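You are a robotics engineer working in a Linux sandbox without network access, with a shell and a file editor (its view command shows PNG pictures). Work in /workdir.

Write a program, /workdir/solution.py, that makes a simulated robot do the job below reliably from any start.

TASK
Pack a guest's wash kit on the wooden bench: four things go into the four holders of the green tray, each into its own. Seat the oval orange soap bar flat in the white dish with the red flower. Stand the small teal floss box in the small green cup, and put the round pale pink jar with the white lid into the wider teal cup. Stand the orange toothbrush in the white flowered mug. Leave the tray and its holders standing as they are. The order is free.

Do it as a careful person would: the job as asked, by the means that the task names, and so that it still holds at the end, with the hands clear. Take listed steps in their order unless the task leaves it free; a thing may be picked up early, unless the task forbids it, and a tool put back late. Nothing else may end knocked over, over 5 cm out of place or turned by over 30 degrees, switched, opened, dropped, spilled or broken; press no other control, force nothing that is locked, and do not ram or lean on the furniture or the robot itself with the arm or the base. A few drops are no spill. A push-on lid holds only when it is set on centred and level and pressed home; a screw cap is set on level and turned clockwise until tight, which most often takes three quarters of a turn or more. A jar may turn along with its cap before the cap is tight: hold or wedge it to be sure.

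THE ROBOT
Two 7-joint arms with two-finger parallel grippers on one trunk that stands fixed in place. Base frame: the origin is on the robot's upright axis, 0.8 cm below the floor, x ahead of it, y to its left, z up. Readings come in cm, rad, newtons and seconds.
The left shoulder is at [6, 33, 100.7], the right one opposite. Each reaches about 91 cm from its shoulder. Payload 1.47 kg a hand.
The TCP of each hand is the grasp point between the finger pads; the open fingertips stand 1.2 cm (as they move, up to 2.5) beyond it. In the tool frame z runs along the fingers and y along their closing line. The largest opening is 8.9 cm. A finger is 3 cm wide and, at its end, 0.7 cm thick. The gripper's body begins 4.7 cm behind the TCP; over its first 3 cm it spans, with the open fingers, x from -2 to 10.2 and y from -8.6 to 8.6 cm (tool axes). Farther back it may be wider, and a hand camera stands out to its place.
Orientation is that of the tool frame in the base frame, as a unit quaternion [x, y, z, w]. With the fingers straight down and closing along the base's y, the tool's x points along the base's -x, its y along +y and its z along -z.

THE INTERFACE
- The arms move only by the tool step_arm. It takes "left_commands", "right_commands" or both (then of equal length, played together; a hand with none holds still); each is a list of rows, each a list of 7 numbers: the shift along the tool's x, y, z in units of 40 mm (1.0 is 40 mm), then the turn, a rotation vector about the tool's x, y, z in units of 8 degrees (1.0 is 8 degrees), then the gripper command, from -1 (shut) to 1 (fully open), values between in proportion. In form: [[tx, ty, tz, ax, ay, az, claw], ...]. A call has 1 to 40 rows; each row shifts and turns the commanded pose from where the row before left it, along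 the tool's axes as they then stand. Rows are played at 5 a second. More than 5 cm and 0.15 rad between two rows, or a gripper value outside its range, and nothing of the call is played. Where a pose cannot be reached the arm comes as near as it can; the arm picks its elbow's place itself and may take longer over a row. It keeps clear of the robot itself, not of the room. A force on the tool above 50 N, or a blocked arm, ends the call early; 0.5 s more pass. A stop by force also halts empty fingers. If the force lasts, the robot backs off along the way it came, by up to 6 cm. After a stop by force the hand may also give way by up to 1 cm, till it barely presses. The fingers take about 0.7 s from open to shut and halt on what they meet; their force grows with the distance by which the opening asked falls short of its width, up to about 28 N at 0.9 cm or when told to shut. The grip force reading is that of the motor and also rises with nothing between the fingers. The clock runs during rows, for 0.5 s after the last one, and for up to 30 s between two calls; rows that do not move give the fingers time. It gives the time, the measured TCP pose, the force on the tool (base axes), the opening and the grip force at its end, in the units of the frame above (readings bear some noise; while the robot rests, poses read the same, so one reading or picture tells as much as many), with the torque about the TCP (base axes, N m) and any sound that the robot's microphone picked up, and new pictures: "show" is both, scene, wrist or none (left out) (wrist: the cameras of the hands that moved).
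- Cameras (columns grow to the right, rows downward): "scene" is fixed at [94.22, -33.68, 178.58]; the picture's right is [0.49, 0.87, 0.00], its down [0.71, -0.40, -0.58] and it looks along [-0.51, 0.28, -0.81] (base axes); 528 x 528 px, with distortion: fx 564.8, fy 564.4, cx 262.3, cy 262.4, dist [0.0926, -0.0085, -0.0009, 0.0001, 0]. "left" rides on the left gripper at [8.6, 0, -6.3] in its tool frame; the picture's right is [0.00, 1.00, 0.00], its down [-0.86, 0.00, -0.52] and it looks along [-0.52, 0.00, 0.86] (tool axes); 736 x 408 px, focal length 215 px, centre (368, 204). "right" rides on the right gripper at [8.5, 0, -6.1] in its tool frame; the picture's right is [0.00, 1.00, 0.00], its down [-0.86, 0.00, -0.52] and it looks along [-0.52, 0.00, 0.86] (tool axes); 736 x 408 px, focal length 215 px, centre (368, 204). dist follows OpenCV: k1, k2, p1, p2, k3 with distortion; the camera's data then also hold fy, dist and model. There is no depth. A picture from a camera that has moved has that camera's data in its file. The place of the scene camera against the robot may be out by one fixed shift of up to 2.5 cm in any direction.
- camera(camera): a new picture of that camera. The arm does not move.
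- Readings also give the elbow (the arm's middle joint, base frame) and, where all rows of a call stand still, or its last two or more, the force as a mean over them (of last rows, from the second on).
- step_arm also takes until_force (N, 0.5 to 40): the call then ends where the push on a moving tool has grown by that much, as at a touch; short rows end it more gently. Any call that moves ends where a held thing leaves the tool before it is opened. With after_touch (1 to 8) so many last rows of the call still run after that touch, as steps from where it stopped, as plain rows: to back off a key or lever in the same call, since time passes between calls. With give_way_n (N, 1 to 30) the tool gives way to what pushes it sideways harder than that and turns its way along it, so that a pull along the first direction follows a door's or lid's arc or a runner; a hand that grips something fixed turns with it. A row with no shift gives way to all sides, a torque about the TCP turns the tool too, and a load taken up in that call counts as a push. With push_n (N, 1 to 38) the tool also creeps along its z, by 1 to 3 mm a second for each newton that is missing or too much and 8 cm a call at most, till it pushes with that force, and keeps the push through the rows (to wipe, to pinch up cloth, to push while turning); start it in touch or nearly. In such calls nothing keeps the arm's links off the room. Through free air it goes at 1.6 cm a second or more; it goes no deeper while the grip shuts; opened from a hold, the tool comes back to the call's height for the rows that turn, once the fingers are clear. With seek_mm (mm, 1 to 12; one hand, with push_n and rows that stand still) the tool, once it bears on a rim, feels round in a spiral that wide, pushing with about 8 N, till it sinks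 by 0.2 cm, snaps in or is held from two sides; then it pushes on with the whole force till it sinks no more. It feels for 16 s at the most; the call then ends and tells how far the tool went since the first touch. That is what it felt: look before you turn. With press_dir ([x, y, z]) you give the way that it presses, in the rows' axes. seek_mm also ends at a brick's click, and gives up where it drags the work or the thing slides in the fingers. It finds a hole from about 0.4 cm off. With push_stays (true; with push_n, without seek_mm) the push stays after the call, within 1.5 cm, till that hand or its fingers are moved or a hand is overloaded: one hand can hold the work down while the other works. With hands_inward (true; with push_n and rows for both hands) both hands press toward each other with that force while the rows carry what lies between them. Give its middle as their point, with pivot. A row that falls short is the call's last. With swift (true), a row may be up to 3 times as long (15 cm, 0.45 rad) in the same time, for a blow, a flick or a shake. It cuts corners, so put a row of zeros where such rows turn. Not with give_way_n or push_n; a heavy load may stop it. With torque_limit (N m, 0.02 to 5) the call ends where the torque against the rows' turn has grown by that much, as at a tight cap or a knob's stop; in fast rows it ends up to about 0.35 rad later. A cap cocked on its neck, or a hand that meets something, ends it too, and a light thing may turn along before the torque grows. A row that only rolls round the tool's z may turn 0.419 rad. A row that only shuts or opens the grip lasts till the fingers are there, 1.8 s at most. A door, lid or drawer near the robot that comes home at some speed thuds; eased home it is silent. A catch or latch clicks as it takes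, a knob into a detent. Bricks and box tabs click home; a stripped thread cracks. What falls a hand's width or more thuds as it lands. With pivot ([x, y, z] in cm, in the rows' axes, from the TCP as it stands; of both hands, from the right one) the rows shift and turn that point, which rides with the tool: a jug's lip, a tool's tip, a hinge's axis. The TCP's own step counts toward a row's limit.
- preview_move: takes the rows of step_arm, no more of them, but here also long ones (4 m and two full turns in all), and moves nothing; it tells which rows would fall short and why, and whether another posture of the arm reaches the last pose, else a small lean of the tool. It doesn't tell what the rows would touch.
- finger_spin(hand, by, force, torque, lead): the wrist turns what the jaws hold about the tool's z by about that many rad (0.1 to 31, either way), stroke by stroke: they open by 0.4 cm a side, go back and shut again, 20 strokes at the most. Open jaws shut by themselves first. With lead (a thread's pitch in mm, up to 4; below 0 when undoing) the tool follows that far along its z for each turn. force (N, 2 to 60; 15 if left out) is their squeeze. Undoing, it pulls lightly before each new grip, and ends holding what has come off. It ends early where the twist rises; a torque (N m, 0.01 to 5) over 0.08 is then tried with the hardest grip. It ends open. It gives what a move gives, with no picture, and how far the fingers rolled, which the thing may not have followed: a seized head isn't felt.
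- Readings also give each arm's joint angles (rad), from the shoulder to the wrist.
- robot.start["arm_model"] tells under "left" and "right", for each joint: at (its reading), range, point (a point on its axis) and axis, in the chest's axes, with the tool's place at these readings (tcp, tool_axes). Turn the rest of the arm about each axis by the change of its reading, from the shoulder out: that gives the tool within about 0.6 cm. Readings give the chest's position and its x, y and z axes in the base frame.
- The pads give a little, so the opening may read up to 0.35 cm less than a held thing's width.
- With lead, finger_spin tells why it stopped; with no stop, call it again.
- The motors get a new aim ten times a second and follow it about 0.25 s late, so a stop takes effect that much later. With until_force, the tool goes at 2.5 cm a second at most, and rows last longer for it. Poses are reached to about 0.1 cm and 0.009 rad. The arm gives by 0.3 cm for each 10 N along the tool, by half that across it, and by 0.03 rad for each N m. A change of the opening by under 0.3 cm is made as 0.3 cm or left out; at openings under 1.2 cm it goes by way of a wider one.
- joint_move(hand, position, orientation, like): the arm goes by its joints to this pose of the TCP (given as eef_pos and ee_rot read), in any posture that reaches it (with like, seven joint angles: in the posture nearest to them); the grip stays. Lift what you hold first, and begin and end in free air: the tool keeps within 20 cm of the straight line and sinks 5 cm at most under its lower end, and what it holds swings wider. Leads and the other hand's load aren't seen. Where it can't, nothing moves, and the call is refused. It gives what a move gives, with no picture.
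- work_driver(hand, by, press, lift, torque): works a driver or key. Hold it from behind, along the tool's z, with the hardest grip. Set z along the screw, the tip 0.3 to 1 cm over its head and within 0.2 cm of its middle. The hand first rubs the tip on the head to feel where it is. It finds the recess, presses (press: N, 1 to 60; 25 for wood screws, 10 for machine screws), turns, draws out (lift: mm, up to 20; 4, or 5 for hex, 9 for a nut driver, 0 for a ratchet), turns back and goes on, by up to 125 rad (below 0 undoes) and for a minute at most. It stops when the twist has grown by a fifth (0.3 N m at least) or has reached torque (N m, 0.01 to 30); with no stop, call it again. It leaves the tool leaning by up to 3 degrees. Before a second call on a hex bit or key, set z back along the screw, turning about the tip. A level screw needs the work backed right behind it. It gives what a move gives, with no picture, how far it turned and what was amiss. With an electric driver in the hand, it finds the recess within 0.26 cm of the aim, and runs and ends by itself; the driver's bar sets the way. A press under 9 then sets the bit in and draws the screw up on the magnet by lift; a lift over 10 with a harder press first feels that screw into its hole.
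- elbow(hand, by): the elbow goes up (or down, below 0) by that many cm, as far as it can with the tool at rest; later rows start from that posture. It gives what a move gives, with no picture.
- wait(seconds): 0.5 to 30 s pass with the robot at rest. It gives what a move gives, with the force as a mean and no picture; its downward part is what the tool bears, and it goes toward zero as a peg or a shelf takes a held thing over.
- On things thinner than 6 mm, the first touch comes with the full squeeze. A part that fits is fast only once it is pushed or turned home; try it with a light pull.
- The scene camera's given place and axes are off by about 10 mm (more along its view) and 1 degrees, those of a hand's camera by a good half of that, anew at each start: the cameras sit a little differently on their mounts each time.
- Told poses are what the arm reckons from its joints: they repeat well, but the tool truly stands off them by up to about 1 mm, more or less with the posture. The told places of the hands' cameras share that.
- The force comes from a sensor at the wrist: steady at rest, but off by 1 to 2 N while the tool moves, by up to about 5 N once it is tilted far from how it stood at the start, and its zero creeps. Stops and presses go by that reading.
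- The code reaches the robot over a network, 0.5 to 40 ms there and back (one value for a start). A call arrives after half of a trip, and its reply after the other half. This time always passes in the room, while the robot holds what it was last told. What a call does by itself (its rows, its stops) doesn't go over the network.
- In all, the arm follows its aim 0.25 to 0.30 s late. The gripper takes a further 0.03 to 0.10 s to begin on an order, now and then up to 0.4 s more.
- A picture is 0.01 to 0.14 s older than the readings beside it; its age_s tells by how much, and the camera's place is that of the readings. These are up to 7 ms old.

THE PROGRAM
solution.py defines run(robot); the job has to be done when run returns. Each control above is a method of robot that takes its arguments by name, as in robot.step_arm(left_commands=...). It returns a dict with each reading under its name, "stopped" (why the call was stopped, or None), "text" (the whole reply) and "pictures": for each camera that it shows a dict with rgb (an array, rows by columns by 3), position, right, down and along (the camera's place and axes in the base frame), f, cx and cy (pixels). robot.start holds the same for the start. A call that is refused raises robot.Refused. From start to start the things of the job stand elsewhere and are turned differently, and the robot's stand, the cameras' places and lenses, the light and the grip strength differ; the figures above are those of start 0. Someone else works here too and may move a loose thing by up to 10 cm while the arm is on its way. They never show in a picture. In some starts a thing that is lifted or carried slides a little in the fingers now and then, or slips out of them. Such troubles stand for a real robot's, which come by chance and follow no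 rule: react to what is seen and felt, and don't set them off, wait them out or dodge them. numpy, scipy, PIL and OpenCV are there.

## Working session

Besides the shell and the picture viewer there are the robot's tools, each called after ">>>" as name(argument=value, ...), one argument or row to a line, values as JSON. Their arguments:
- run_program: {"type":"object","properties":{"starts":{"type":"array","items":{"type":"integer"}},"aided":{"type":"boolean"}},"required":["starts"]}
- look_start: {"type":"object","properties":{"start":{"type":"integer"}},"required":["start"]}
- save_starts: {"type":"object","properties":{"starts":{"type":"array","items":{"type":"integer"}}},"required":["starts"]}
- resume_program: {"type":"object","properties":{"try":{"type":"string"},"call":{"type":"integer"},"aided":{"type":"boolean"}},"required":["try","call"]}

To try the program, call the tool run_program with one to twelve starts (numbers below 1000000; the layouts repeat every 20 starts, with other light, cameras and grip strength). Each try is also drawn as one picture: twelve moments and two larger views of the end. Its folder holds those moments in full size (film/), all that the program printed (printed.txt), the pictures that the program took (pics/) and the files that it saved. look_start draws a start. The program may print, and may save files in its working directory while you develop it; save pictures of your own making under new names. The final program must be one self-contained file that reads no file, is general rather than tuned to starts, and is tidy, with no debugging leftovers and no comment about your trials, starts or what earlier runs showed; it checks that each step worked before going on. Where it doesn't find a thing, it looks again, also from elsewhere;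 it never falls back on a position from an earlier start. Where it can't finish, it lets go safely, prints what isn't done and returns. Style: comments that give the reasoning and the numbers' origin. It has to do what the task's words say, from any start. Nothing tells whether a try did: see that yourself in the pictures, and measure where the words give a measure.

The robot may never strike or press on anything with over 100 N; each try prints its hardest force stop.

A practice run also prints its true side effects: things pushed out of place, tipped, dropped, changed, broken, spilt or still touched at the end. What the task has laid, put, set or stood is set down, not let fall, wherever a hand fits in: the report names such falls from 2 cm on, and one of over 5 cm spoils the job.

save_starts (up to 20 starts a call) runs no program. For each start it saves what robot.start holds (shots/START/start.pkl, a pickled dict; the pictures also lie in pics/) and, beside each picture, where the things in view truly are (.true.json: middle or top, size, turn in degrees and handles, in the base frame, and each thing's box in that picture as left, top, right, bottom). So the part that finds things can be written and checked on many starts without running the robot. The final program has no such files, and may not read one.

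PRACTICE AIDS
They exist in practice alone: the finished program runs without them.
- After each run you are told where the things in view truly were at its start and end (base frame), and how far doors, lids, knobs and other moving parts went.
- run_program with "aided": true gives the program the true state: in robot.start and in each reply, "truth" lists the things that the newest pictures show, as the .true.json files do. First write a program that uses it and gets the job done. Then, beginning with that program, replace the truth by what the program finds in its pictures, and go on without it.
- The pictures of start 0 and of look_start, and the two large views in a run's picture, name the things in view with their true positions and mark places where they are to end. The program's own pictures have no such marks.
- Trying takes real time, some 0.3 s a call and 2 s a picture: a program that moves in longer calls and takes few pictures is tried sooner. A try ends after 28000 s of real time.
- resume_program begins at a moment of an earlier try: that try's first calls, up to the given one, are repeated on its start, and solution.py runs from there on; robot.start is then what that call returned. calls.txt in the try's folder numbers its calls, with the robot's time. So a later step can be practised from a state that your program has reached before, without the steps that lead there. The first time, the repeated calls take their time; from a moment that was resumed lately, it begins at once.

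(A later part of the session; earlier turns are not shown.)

>>> run_program(
  starts=[710,731,752,773,794,815,836,857,878,899],
)

```text
start 710: the program ran to its end; ended at 373 s after 214 calls; force stops 0; side effects: none; picture: runs/039_start710/film.png
truly, at the start (base frame, cm): dental floss box middle [29.3, -34.6, 88.6], turned 43.0 degrees; dosing cup top [31.7, -5.5, 87.1], turned -91.0 degrees; honey soap bar middle [39.4, 44.8, 87.7], turned 16.0 degrees; flower dish top [33.0, 6.9, 87.2], turned -1.0 degrees; lip balm jar middle [32.0, 25.0, 88.1], turned -91.0 degrees; mixing cup middle [43.1, 7.7, 90.1], turned -91.0 degrees; toothbrush middle [43.5, -49.7, 87.0], turned 3.0 degrees; flowered tooth mug middle [41.7, -5.8, 91.9], turned -91.0 degrees; lip balm jar lid middle [32.0, 25.0, 89.6], turned -91.0 degrees; dosing cup middle [31.7, -5.5, 89.6], turned -91.0 degrees; flowered soap dish middle [33.0, 6.9, 87.8], turned -1.0 degrees; peg tray middle [37.4, 1.8, 89.2], turned -91.0 degrees; rinsing beaker middle [60.0, -17.7, 91.2], turned -91.0 degrees; measuring jug middle [58.9, -3.4, 92.2], turned -81.0 degrees; battery middle [64.6, 10.7, 88.7], turned -91.0 degrees; battery middle [64.6, 7.5, 88.7], turned -91.0 degrees
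truly, at the end (base frame, cm): dental floss box middle [31.8, -5.4, 89.6], turned 45.0 degrees; dosing cup top [31.8, -5.5, 87.1], turned -91.0 degrees; honey soap bar middle [33.2, 6.9, 88.7], turned -92.0 degrees; flower dish top [33.0, 6.9, 87.2], turned -1.0 degrees; lip balm jar middle [43.0, 7.7, 89.0], turned -76.0 degrees; mixing cup middle [43.0, 7.7, 90.1], turned -91.0 degrees; toothbrush middle [43.4, -6.1, 96.2], turned -11.0 degrees; toothbrush middle [33.1, 50.1, 86.8], turned -91.0 degrees; dosing cup middle [31.8, -5.5, 89.6], turned -91.0 degrees; flowered tooth mug middle [41.7, -5.8, 91.9], turned -91.0 degrees; flowered soap dish middle [33.0, 6.9, 87.8], turned -1.0 degrees; lip balm jar lid middle [43.0, 7.7, 90.5], turned -76.0 degrees; comb middle [58.6, 43.3, 86.4], turned -96.0 degrees; open tin of wood wax middle [54.7, 57.9, 87.3], turned -91.0 degrees; wax spatula middle [58.6, -32.2, 86.4], turned -95.0 degrees; blush brush middle [62.4, -40.2, 87.6], turned -86.0 degrees
truly, parts that move: left bench top drawer slides from 0 (shut) to 343 (open) mm: 0 at the start, 0 to 0 on the way, 0 at the end; battery tester switch turns from -7 (shut) to 7 (open) degrees: -7 at the start, -7 to -7 on the way, -7 at the end; wax warmer dial turns from 0 (shut) to 180 (open) degrees: 0 at the start, 0 to 0 on the way, 0 at the end
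The floss box: it slipped from the fingers.
Done: the jar is in the teal cup.
Done: the soap bar is in the flowered dish.
Done: the floss box is in the green cup.
Done: the toothbrush is in the flowered mug.

start 731: the program ran to its end; ended at 302 s after 184 calls; force stops 0; side effects: none; picture: runs/039_start731/film.png
truly, at the start (base frame, cm): dental floss box middle [63.4, -31.9, 88.8], turned -144.0 degrees; dosing cup top [55.3, 0.1, 87.3], turned -89.0 degrees; honey soap bar middle [61.0, 47.5, 87.9], turned 92.0 degrees; flower dish top [56.1, 12.6, 87.4], turned 1.0 degrees; lip balm jar middle [54.4, 30.6, 88.3], turned -89.0 degrees; mixing cup middle [66.1, 13.7, 90.4], turned -89.0 degrees; toothbrush middle [62.2, -24.4, 87.2], turned -16.0 degrees; rose mug top [65.3, 0.2, 87.4], turned -89.0 degrees; lip balm jar lid middle [54.4, 30.6, 89.8], turned -89.0 degrees; flowered soap dish middle [56.1, 12.6, 88.0], turned 1.0 degrees; dosing cup middle [55.3, 0.1, 89.9], turned -89.0 degrees; peg tray middle [60.7, 7.6, 89.4], turned -89.0 degrees
truly, at the end (base frame, cm): dental floss box middle [55.1, 0.2, 89.7], turned -136.0 degrees; dosing cup top [55.2, 0.2, 87.3], turned -90.0 degrees; honey soap bar middle [56.1, 12.7, 88.9], turned 90.0 degrees; flower dish top [56.1, 12.6, 87.4], turned 1.0 degrees; lip balm jar middle [66.2, 13.9, 89.2], turned -94.0 degrees; mixing cup middle [66.2, 13.9, 90.4], turned -89.0 degrees; toothbrush middle [66.9, 0.7, 96.4], turned 12.0 degrees; toothbrush middle [54.6, 55.8, 87.0], turned -89.0 degrees; dosing cup middle [55.2, 0.2, 89.9], turned -90.0 degrees; flowered tooth mug middle [65.3, 0.2, 92.1], turned -89.0 degrees; comb middle [80.3, 49.9, 86.6], turned -94.0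 degrees; open tin of wood wax middle [75.9, 64.4, 87.5], turned -89.0 degrees; flowered soap dish middle [56.1, 12.6, 88.0], turned 1.0 degrees; lip balm jar lid middle [66.2, 13.9, 90.7], turned -94.0 degrees; wax spatula middle [83.1, -25.5, 86.6], turned -93.0 degrees
truly, parts that move: left bench top drawer slides from 0 (shut) to 343 (open) mm: 0 at the start, 0 to 0 on the way, 0 at the end; battery tester bay spring contact slides from 0 (shut) to 3 (open) mm: -0 at the start, -0 to -0 on the way, -0 at the end; battery tester switch turns from -7 (shut) to 7 (open) degrees: -7 at the start, -7 to -7 on the way, -7 at the end
The toothbrush: it slipped from the fingers.
Done: the jar is in the teal cup.
Done: the soap bar is in the flowered dish.
Done: the floss box is in the green cup.
Done: the toothbrush is in the flowered mug.

start 752: the program ran to its end; ended at 294 s after 168 calls; force stops 0; side effects: none; picture: runs/039_start752/film.png
truly, at the start (base frame, cm): dental floss box middle [65.4, -8.3, 89.2], turned -87.0 degrees; dosing cup top [55.2, 2.1, 87.7], turned -85.0 degrees; honey soap bar middle [65.3, 58.2, 88.3], turned 105.0 degrees; flower dish top [55.2, 14.7, 87.8], turned 5.0 degrees; lip balm jar middle [52.2, 32.5, 88.6], turned -85.0 degrees; mixing cup middle [65.0, 16.5, 90.7], turned -85.0 degrees; toothbrush middle [61.3, -39.1, 87.6], turned -9.0 degrees; rose mug top [65.2, 3.0, 87.8], turned -85.0 degrees; lip balm jar lid middle [52.2, 32.5, 90.1], turned -85.0 degrees; flowered soap dish middle [55.2, 14.7, 88.3], turned 5.0 degrees; dosing cup middle [55.2, 2.1, 90.2], turned -85.0 degrees; peg tray middle [60.1, 10.1, 89.8], turned -85.0 degrees
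truly, at the end (base frame, cm): dental floss box middle [55.1, 2.3, 90.1], turned 44.0 degrees; dosing cup top [55.2, 2.3, 87.7], turned -86.0 degrees; honey soap bar middle [55.1, 14.6, 89.3], turned -86.0 degrees; flower dish top [55.2, 14.7, 87.8], turned 5.0 degrees; lip balm jar middle [65.8, 16.7, 89.5], turned -102.0 degrees; mixing cup middle [65.8, 16.7, 90.7], turned -85.0 degrees; toothbrush middle [66.8, 3.4, 96.7], turned 12.0 degrees; toothbrush middle [50.6, 57.6, 87.4], turned -85.0 degrees; dosing cup middle [55.2, 2.3, 90.2], turned -86.0 degrees; comb middle [76.7, 53.6, 87.0], turned -90.0 degrees; open tin of wood wax middle [71.3, 67.7, 87.9], turned -85.0 degrees; flowered tooth mug middle [65.2, 3.0, 92.4], turned -85.0 degrees; flowered soap dish middle [55.2, 14.7, 88.3], turned 5.0 degrees; lip balm jar lid middle [65.8, 16.7, 91.0], turned -102.0 degrees; left bench top drawer middle [61.2, 65.4, 74.4], slid to 0.0 (shut 0.0, open 34.3)
truly, parts that move: left bench top drawer slides from 0 (shut) to 343 (open) mm: 0 at the start, 0 to 0 on the way, 0 at the end; battery tester switch turns from -7 (shut) to 7 (open) degrees: -7 at the start, -7 to -7 on the way, -7 at the end; battery tester bay spring contact slides from 0 (shut) to 3 (open) mm: -0 at the start, -0 to -0 on the way, -0 at the end; left bench second drawer slides from 0 (shut) to 343 (open) mm: 0 at the start, 0 to 0 on the way, 0 at the end
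Done: the jar is in the teal cup.
Done: the soap bar is in the flowered dish.
Done: the floss box is in the green cup.
Done: the toothbrush is in the flowered mug.

start 773: the program ran to its end; ended at 287 s after 167 calls; force stops 0; side effects: none; picture: runs/039_start773/film.png
truly, at the start (base frame, cm): dental floss box middle [63.1, -14.7, 87.9], turned 77.0 degrees; dosing cup top [49.6, 0.0, 86.4], turned -83.0 degrees; honey soap bar middle [68.4, 37.3, 87.0], turned 4.0 degrees; flower dish top [49.1, 12.5, 86.5], turned 7.0 degrees; lip balm jar middle [45.5, 30.2, 87.3], turned -83.0 degrees; mixing cup middle [58.9, 14.6, 89.4], turned -83.0 degrees; toothbrush middle [49.0, -16.6, 86.3], turned -81.0 degrees; rose mug top [59.5, 1.1, 86.5], turned -83.0 degrees; lip balm jar lid middle [45.5, 30.2, 88.8], turned -83.0 degrees; flowered soap dish middle [49.1, 12.5, 87.1], turned 7.0 degrees; dosing cup middle [49.6, 0.0, 88.9], turned -83.0 degrees; peg tray middle [54.2, 8.0, 88.5], turned -83.0 degrees; flowered tooth mug middle [59.5, 1.1, 91.1], turned -83.0 degrees
truly, at the end (base frame, cm): dental floss box middle [49.5, 0.0, 88.8], turned 45.0 degrees; honey soap bar middle [49.1, 12.5, 88.0], turned 95.0 degrees; flower dish top [49.1, 12.5, 86.5], turned 7.0 degrees; mixing cup middle [59.1, 14.6, 89.4], turned -84.0 degrees; toothbrush middle [61.0, 2.0, 95.4], turned 32.0 degrees; toothbrush middle [43.1, 55.3, 86.1], turned -83.0 degrees; dosing cup middle [49.6, 0.0, 88.9], turned -83.0 degrees; comb middle [69.4, 52.1, 85.7], turned -88.0 degrees; open tin of wood wax middle [63.5, 66.0, 86.6], turned -83.0 degrees; flowered tooth mug middle [59.5, 1.1, 91.1], turned -83.0 degrees; flowered soap dish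 middle [49.1, 12.5, 87.1], turned 7.0 degrees; lip balm jar lid middle [59.1, 14.6, 89.7], turned -100.0 degrees; left bench top drawer middle [53.5, 63.3, 73.1], slid to 0.0 (shut 0.0, open 34.3); toothbrush middle [78.2, 52.3, 86.3], turned -80.0 degrees
truly, parts that move: left bench top drawer slides from 0 (shut) to 343 (open) mm: 0 at the start, 0 to 0 on the way, 0 at the end; battery tester switch turns from -7 (shut) to 7 (open) degrees: -7 at the start, -7 to -7 on the way, -7 at the end; ultraviolet steriliser start button slides from 0 (shut) to 3 (open) mm: -0 at the start, -0 to -0 on the way, -0 at the end; battery tester bay spring contact slides from 0 (shut) to 3 (open) mm: -0 at the start, -0 to -0 on the way, -0 at the end
Done: the jar is in the teal cup.
Done: the soap bar is in the flowered dish.
Done: the floss box is in the green cup.
Done: the toothbrush is in the flowered mug.

start 794: the program ran to its end; ended at 297 s after 167 calls; force stops 0; side effects: none; picture: runs/039_start794/film.png
truly, at the start (base frame, cm): dental floss box middle [57.3, -27.5, 89.2], turned -65.0 degrees; dosing cup top [44.7, -1.5, 87.7], turned -88.0 degrees; honey soap bar middle [65.6, 23.7, 88.3], turned -110.0 degrees; flower dish top [45.3, 11.0, 87.8], turned 2.0 degrees; lip balm jar middle [43.1, 28.9, 88.6], turned -88.0 degrees; mixing cup middle [55.2, 12.4, 90.7], turned -88.0 degrees; toothbrush middle [61.5, -15.7, 87.6], turned 52.0 degrees; rose mug top [54.7, -1.2, 87.8], turned -88.0 degrees; lip balm jar lid middle [43.1, 28.9, 90.1], turned -88.0 degrees; dosing cup middle [44.7, -1.5, 90.2], turned -88.0 degrees; flowered soap dish middle [45.3, 11.0, 88.4], turned 2.0 degrees; flowered tooth mug middle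 [54.7, -1.2, 92.4], turned -88.0 degrees; peg tray middle [50.0, 6.2, 89.8], turned -88.0 degrees
truly, at the end (base frame, cm): dental floss box middle [44.7, -1.5, 90.1], turned 45.0 degrees; dosing cup top [44.7, -1.6, 87.7], turned -88.0 degrees; honey soap bar middle [45.4, 10.9, 89.3], turned -90.0 degrees; flower dish top [45.3, 11.0, 87.8], turned 2.0 degrees; lip balm jar middle [55.7, 12.7, 89.5], turned -72.0 degrees; mixing cup middle [55.7, 12.7, 90.7], turned -88.0 degrees; toothbrush middle [55.6, -2.6, 96.7], turned -61.0 degrees; rose mug top [54.7, -1.2, 87.8], turned -88.0 degrees; toothbrush middle [42.7, 54.1, 87.4], turned -88.0 degrees; dosing cup middle [44.7, -1.6, 90.2], turned -88.0 degrees; flowered tooth mug middle [54.7, -1.2, 92.4], turned -88.0 degrees; comb middle [68.6, 48.9, 87.0], turned -93.0 degrees; open tin of wood wax middle [63.8, 63.2, 87.9], turned -88.0 degrees; flowered soap dish middle [45.3, 11.0, 88.4], turned 2.0 degrees; lip balm jar lid middle [55.7, 12.7, 91.0], turned -72.0 degrees; left bench top drawer middle [53.7, 61.3, 74.4], slid to 0.0 (shut 0.0, open 34.3)
truly, parts that move: left bench top drawer slides from 0 (shut) to 343 (open) mm: 0 at the start, 0 to 0 on the way, 0 at the end; battery tester switch turns from -7 (shut) to 7 (open) degrees: -7 at the start, -7 to -7 on the way, -7 at the end; battery tester bay spring contact slides from 0 (shut) to 3 (open) mm: -0 at the start, -0 to -0 on the way, -0 at the end
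Done: the jar is in the teal cup.
Done: the soap bar is in the flowered dish.
Done: the floss box is in the green cup.
Done: the toothbrush is in the flowered mug.

start 815: the program ran to its end; ended at 306 s after 182 calls; force stops 0; side effects: none; picture: runs/039_start815/film.png
truly, at the start (base frame, cm): dental floss box middle [67.1, -22.7, 89.1], turned 89.0 degrees; dosing cup top [55.9, -7.8, 87.6], turned -92.0 degrees; honey soap bar middle [77.4, 11.4, 88.2], turned 120.0 degrees; flower dish top [57.3, 4.6, 87.7], turned -2.0 degrees; lip balm jar middle [56.4, 22.7, 88.5], turned -92.0 degrees; mixing cup middle [67.4, 5.3, 90.6], turned -92.0 degrees; toothbrush middle [57.9, -42.0, 87.5], turned 14.0 degrees; rose mug top [65.9, -8.2, 87.7], turned -92.0 degrees; dosing cup middle [55.9, -7.8, 90.1], turned -92.0 degrees
truly, at the end (base frame, cm): dental floss box middle [56.0, -7.6, 90.0], turned -135.0 degrees; dosing cup top [56.0, -7.6, 87.6], turned -92.0 degrees; honey soap bar middle [57.3, 4.4, 89.2], turned 87.0 degrees; flower dish top [57.3, 4.6, 87.7], turned -2.0 degrees; mixing cup middle [67.4, 5.3, 90.6], turned -93.0 degrees; toothbrush middle [67.3, -7.2, 96.6], turned 31.0 degrees; rose mug top [65.9, -8.2, 87.7], turned -92.0 degrees; toothbrush middle [57.8, 47.8, 87.2], turned -92.0 degrees; dosing cup middle [56.0, -7.6, 90.1], turned -92.0 degrees; flowered tooth mug middle [65.9, -8.2, 92.3], turned -92.0 degrees; flowered soap dish middle [57.3, 4.6, 88.2], turned -2.0 degrees; wax spatula middle [82.6, -34.7, 86.8], turned -96.0 degrees; lip balm jar lid middle [67.4, 5.4, 90.9], turned -82.0 degrees; comb middle [83.2, 40.8, 86.9], turned -97.0 degrees; open tin of wood wax middle [79.5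, 55.4, 87.8], turned -92.0 degrees; blush brush middle [86.3, -42.8, 88.0], turned -87.0 degrees
truly, parts that move: left bench top drawer slides from 0 (shut) to 343 (open) mm: 0 at the start, 0 to 0 on the way, 0 at the end; battery tester switch turns from -7 (shut) to 7 (open) degrees: -7 at the start, -7 to -7 on the way, -7 at the end; battery tester bay spring contact slides from 0 (shut) to 3 (open) mm: -0 at the start, -0 to -0 on the way, -0 at the end; right bench top drawer slides from 0 (shut) to 343 (open) mm: 0 at the start, 0 to 0 on the way, 0 at the end
The toothbrush: it is no longer where it was seen.
Done: the jar is in the teal cup.
Done: the soap bar is in the flowered dish.
Done: the floss box is in the green cup.
Done: the toothbrush is in the flowered mug.

start 836: the program ran to its end; ended at 299 s after 177 calls; force stops 0; side effects: none; picture: runs/039_start836/film.png
truly, at the start (base frame, cm): dental floss box middle [53.0, -14.7, 88.5], turned 126.0 degrees; dosing cup top [51.7, -5.6, 87.0], turned -89.0 degrees; honey soap bar middle [54.3, 40.6, 87.6], turned 2.0 degrees; flower dish top [52.6, 7.0, 87.1], turned 1.0 degrees; lip balm jar middle [50.8, 24.9, 87.9], turned -89.0 degrees; mixing cup middle [62.5, 8.1, 90.0], turned -89.0 degrees; toothbrush middle [60.1, -38.2, 86.9], turned 129.0 degrees; rose mug top [61.7, -5.4, 87.1], turned -89.0 degrees; lip balm jar lid middle [50.8, 24.9, 89.4], turned -89.0 degrees; flowered soap dish middle [52.6, 7.0, 87.7], turned 1.0 degrees; peg tray middle [57.1, 2.0, 89.1], turned -89.0 degrees; dosing cup middle [51.7, -5.6, 89.5], turned -89.0 degrees; flowered tooth mug middle [61.7, -5.4, 91.7], turned -89.0 degrees
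truly, at the end (base frame, cm): dental floss box middle [51.7, -5.4, 89.4], turned -135.0 degrees; dosing cup top [51.8, -5.4, 87.0], turned -89.0 degrees; honey soap bar middle [52.6, 6.7, 88.6], turned -91.0 degrees; flower dish top [52.6, 7.0, 87.1], turned 1.0 degrees; lip balm jar middle [62.7, 7.6, 88.8], turned -105.0 degrees; mixing cup middle [62.7, 7.7, 90.0], turned -89.0 degrees; toothbrush middle [61.5, -3.7, 96.0], turned 107.0 degrees; rose mug top [61.7, -5.4, 87.1], turned -89.0 degrees; toothbrush middle [51.1, 50.1, 86.7], turned -89.0 degrees; dosing cup middle [51.8, -5.4, 89.5], turned -89.0 degrees; flowered tooth mug middle [61.7, -5.4, 91.7], turned -89.0 degrees; flowered soap dish middle [52.6, 7.0, 87.7], turned 1.0 degrees; comb middle [76.8, 44.2, 86.3], turned -94.0 degrees; open tin of wood wax middle [72.4, 58.7, 87.2], turned -89.0 degrees; lip balm jar lid middle [62.7, 7.6, 90.3], turned -105.0 degrees; wax spatula middle [79.5, -31.2, 86.2], turned -93.0 degrees
truly, parts that move: left bench top drawer slides from 0 (shut) to 343 (open) mm: 0 at the start, 0 to 0 on the way, 0 at the end; battery tester bay spring contact slides from 0 (shut) to 3 (open) mm: -0 at the start, -0 to -0 on the way, -0 at the end; battery tester switch turns from -7 (shut) to 7 (open) degrees: -7 at the start, -7 to -7 on the way, -7 at the end
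Done: the jar is in the teal cup.
Done: the soap bar is in the flowered dish.
Done: the floss box is in the green cup.
Done: the toothbrush is in the flowered mug.

start 857: the program ran to its end; ended at 297 s after 176 calls; force stops 0; side effects: none; picture: runs/039_start857/film.png
truly, at the start (base frame, cm): dental floss box middle [69.2, -24.8, 87.5], turned -109.0 degrees; dosing cup top [54.2, -7.7, 86.0], turned -97.0 degrees; honey soap bar middle [70.2, 19.2, 86.6], turned 161.0 degrees; flower dish top [56.6, 4.6, 86.1], turned -7.0 degrees; lip balm jar middle [57.2, 22.6, 87.0], turned -97.0 degrees; mixing cup middle [66.7, 4.4, 89.1], turned -97.0 degrees; toothbrush middle [46.7, -28.6, 85.9], turned 111.0 degrees; rose mug top [64.1, -8.9, 86.1], turned -97.0 degrees; lip balm jar lid middle [57.2, 22.6, 88.5], turned -97.0 degrees; flowered soap dish middle [56.6, 4.6, 86.7], turned -7.0 degrees; dosing cup middle [54.2, -7.7, 88.6], turned -97.0 degrees; peg tray middle [60.5, -0.9, 88.1], turned -97.0 degrees
truly, at the end (base frame, cm): dental floss box middle [54.0, -7.9, 88.5], turned -135.0 degrees; dosing cup top [54.0, -7.9, 86.0], turned -97.0 degrees; honey soap bar middle [56.6, 4.8, 87.6], turned 81.0 degrees; flower dish top [56.6, 4.6, 86.1], turned -7.0 degrees; mixing cup middle [66.8, 4.4, 89.1], turned -98.0 degrees; toothbrush middle [65.5, -7.9, 95.1], turned 30.0 degrees; rose mug top [64.1, -8.9, 86.1], turned -97.0 degrees; toothbrush middle [60.7, 47.6, 85.7], turned -97.0 degrees; dosing cup middle [54.0, -7.9, 88.6], turned -97.0 degrees; flowered tooth mug middle [64.1, -8.9, 90.8], turned -97.0 degrees; wax spatula middle [78.5, -36.7, 85.3], turned -101.0 degrees; blush brush middle [81.5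, -45.1, 86.5], turned -92.0 degrees; flowered soap dish middle [56.6, 4.6, 86.7], turned -7.0 degrees; powder brush middle [80.7, -53.1, 86.5], turned -92.0 degrees; rinsing beaker middle [81.2, -22.4, 90.2], turned -97.0 degrees; lip balm jar lid middle [66.8, 4.4, 89.4], turned -92.0 degrees
truly, parts that move: left bench top drawer slides from 0 (shut) to 343 (open) mm: 0 at the start, 0 to 0 on the way, 0 at the end; battery tester switch turns from -7 (shut) to 7 (open) degrees: -7 at the start, -7 to -7 on the way, -7 at the end; right bench top drawer slides from 0 (shut) to 343 (open) mm: 0 at the start, 0 to 0 on the way, 0 at the end
Done: the jar is in the teal cup.
Done: the soap bar is in the flowered dish.
Done: the floss box is in the green cup.
Done: the toothbrush is in the flowered mug.

start 878: the program ran to its end; ended at 287 s after 168 calls; force stops 0; side effects: none; picture: runs/039_start878/film.png
truly, at the start (base frame, cm): dental floss box middle [50.3, -43.4, 88.2], turned -177.0 degrees; dosing cup top [51.9, -4.0, 86.7], turned -89.0 degrees; honey soap bar middle [45.2, 41.9, 87.3], turned 149.0 degrees; flower dish top [52.6, 8.5, 86.8], turned 1.0 degrees; lip balm jar middle [50.8, 26.5, 87.7], turned -89.0 degrees; mixing cup middle [62.6, 9.7, 89.8], turned -89.0 degrees; toothbrush middle [62.6, -49.1, 86.6], turned 138.0 degrees; rose mug top [61.9, -3.8, 86.8], turned -89.0 degrees; lip balm jar lid middle [50.8, 26.5, 89.2], turned -89.0 degrees; flowered soap dish middle [52.6, 8.5, 87.4], turned 1.0 degrees; dosing cup middle [51.9, -4.0, 89.3], turned -89.0 degrees; peg tray middle [57.2, 3.6, 88.8], turned -89.0 degrees; flowered tooth mug middle [61.9, -3.8, 91.5], turned -89.0 degrees
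truly, at the end (base frame, cm): dental floss box middle [51.6, -3.9, 89.1], turned -136.0 degrees; dosing cup top [51.7, -3.9, 86.7], turned -89.0 degrees; honey soap bar middle [52.8, 8.5, 88.3], turned 89.0 degrees; flower dish top [52.6, 8.5, 86.8], turned 1.0 degrees; lip balm jar middle [62.6, 9.8, 88.6], turned -90.0 degrees; mixing cup middle [62.6, 9.8, 89.8], turned -89.0 degrees; toothbrush middle [61.5, -2.2, 95.8], turned 106.0 degrees; rose mug top [61.9, -3.8, 86.8], turned -89.0 degrees; toothbrush middle [50.8, 51.7, 86.4], turned -89.0 degrees; dosing cup middle [51.7, -3.9, 89.3], turned -89.0 degrees; flowered tooth mug middle [61.9, -3.8, 91.5], turned -89.0 degrees; comb middle [76.6, 46.0, 86.0], turned -94.0 degrees; open tin of wood wax middle [72.1, 60.4, 86.9], turned -89.0 degrees; flowered soap dish middle [52.6, 8.5, 87.4], turned 1.0 degrees; lip balm jar lid middle [62.6, 9.8, 90.1], turned -90.0 degrees; wax spatula middle [79.9, -29.4, 86.0], turned -93.0 degrees
truly, parts that move: left bench top drawer slides from 0 (shut) to 343 (open) mm: 0 at the start, 0 to 0 on the way, 0 at the end; battery tester switch turns from -7 (shut) to 7 (open) degrees: -7 at the start, -7 to -7 on the way, -7 at the end
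Done: the jar is in the teal cup.
Done: the soap bar is in the flowered dish.
Done: the floss box is in the green cup.
Done: the toothbrush is in the flowered mug.

start 899: the program ran to its end; ended at 299 s after 180 calls; force stops 0; side effects: none; picture: runs/039_start899/film.png
truly, at the start (base frame, cm): dental floss box middle [49.4, -17.5, 88.6], turned -37.0 degrees; dosing cup top [55.9, -1.5, 87.1], turned -89.0 degrees; honey soap bar middle [67.0, 41.7, 87.7], turned -136.0 degrees; flower dish top [56.6, 11.0, 87.2], turned 1.0 degrees; lip balm jar middle [54.7, 29.0, 88.1], turned -89.0 degrees; mixing cup middle [66.6, 12.3, 90.1], turned -89.0 degrees; toothbrush middle [68.9, -40.1, 87.0], turned 15.0 degrees; rose mug top [65.9, -1.3, 87.2], turned -89.0 degrees; lip balm jar lid middle [54.7, 29.0, 89.6], turned -89.0 degrees; dosing cup middle [55.9, -1.5, 89.6], turned -89.0 degrees; flowered soap dish middle [56.6, 11.0, 87.8], turned 1.0 degrees; flowered tooth mug middle [65.9, -1.3, 91.9], turned -89.0 degrees; peg tray middle [61.2, 6.1, 89.2], turned -89.0 degrees
truly, at the end (base frame, cm): dental floss box middle [55.8, -1.3, 89.5], turned 44.0 degrees; dosing cup top [55.9, -1.3, 87.1], turned -89.0 degrees; honey soap bar middle [56.7, 11.2, 88.7], turned -90.0 degrees; flower dish top [56.6, 11.0, 87.2], turned 1.0 degrees; mixing cup middle [66.6, 12.2, 90.1], turned -89.0 degrees; toothbrush middle [67.4, -0.5, 96.2], turned 30.0 degrees; rose mug top [65.9, -1.3, 87.2], turned -89.0 degrees; toothbrush middle [54.7, 54.2, 86.8], turned -89.0 degrees; dosing cup middle [55.9, -1.3, 89.6], turned -89.0 degrees; flowered tooth mug middle [65.9, -1.3, 91.9], turned -89.0 degrees; comb middle [80.5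, 48.6, 86.4], turned -94.0 degrees; flowered soap dish middle [56.6, 11.0, 87.8], turned 1.0 degrees; open tin of wood wax middle [76.0, 63.0, 87.3], turned -89.0 degrees; lip balm jar lid middle [66.6, 12.2, 90.5], turned -97.0 degrees; wax spatula middle [83.9, -26.9, 86.4], turned -93.0 degrees
truly, parts that move: left bench top drawer slides from 0 (shut) to 343 (open) mm: 0 at the start, 0 to 0 on the way, 0 at the end; battery tester switch turns from -7 (shut) to 7 (open) degrees: -7 at the start, -7 to -7 on the way, -7 at the end; ultraviolet steriliser start button slides from 0 (shut) to 3 (open) mm: -0 at the start, -0 to -0 on the way, -0 at the end; battery tester bay spring contact slides from 0 (shut) to 3 (open) mm: -0 at the start, -0 to -0 on the way, -0 at the end; right bench top drawer slides from 0 (shut) to 343 (open) mm: 0 at the start, 0 to 0 on the way, 0 at the end
The soap bar: it is no longer where it was seen.
Done: the jar is in the teal cup.
Done: the soap bar is in the flowered dish.
Done: the floss box is in the green cup.
Done: the toothbrush is in the flowered mug.
```

```bash
cd /workdir && cmp solution.py runs/039_start899/solution.py && cmp solution.py runs/038_start500/solution.py && echo same; grep -c "dev tracing\|pickle\|open(" solution.py; python - <<'E'
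import cv2,numpy as np
ims=[cv2.imread(f'/workdir/runs/{d}/film.png')[600:] for d in ('038_start542','039_start710')]
cv2.imwrite('/workdir/view/a.png',np.vstack(ims))
E
```

```text
same
0
```

View /workdir/view/a.png

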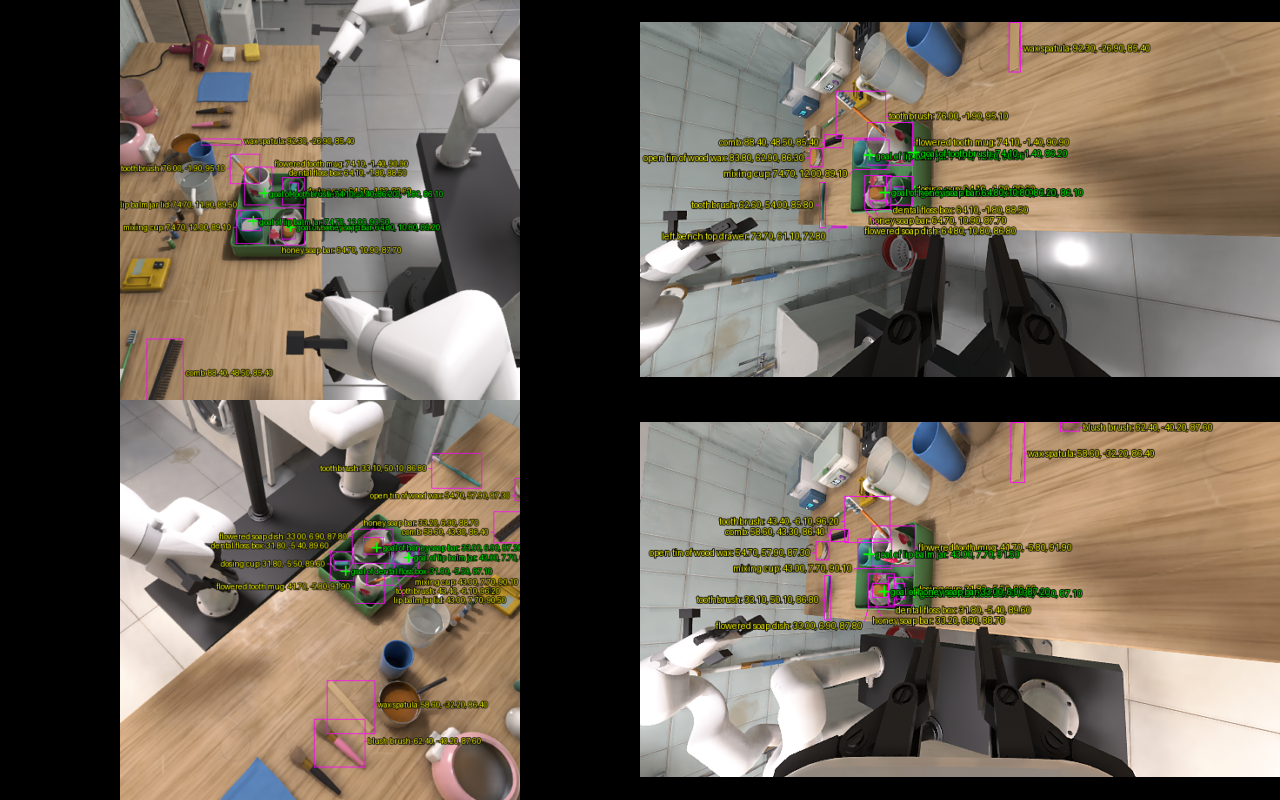

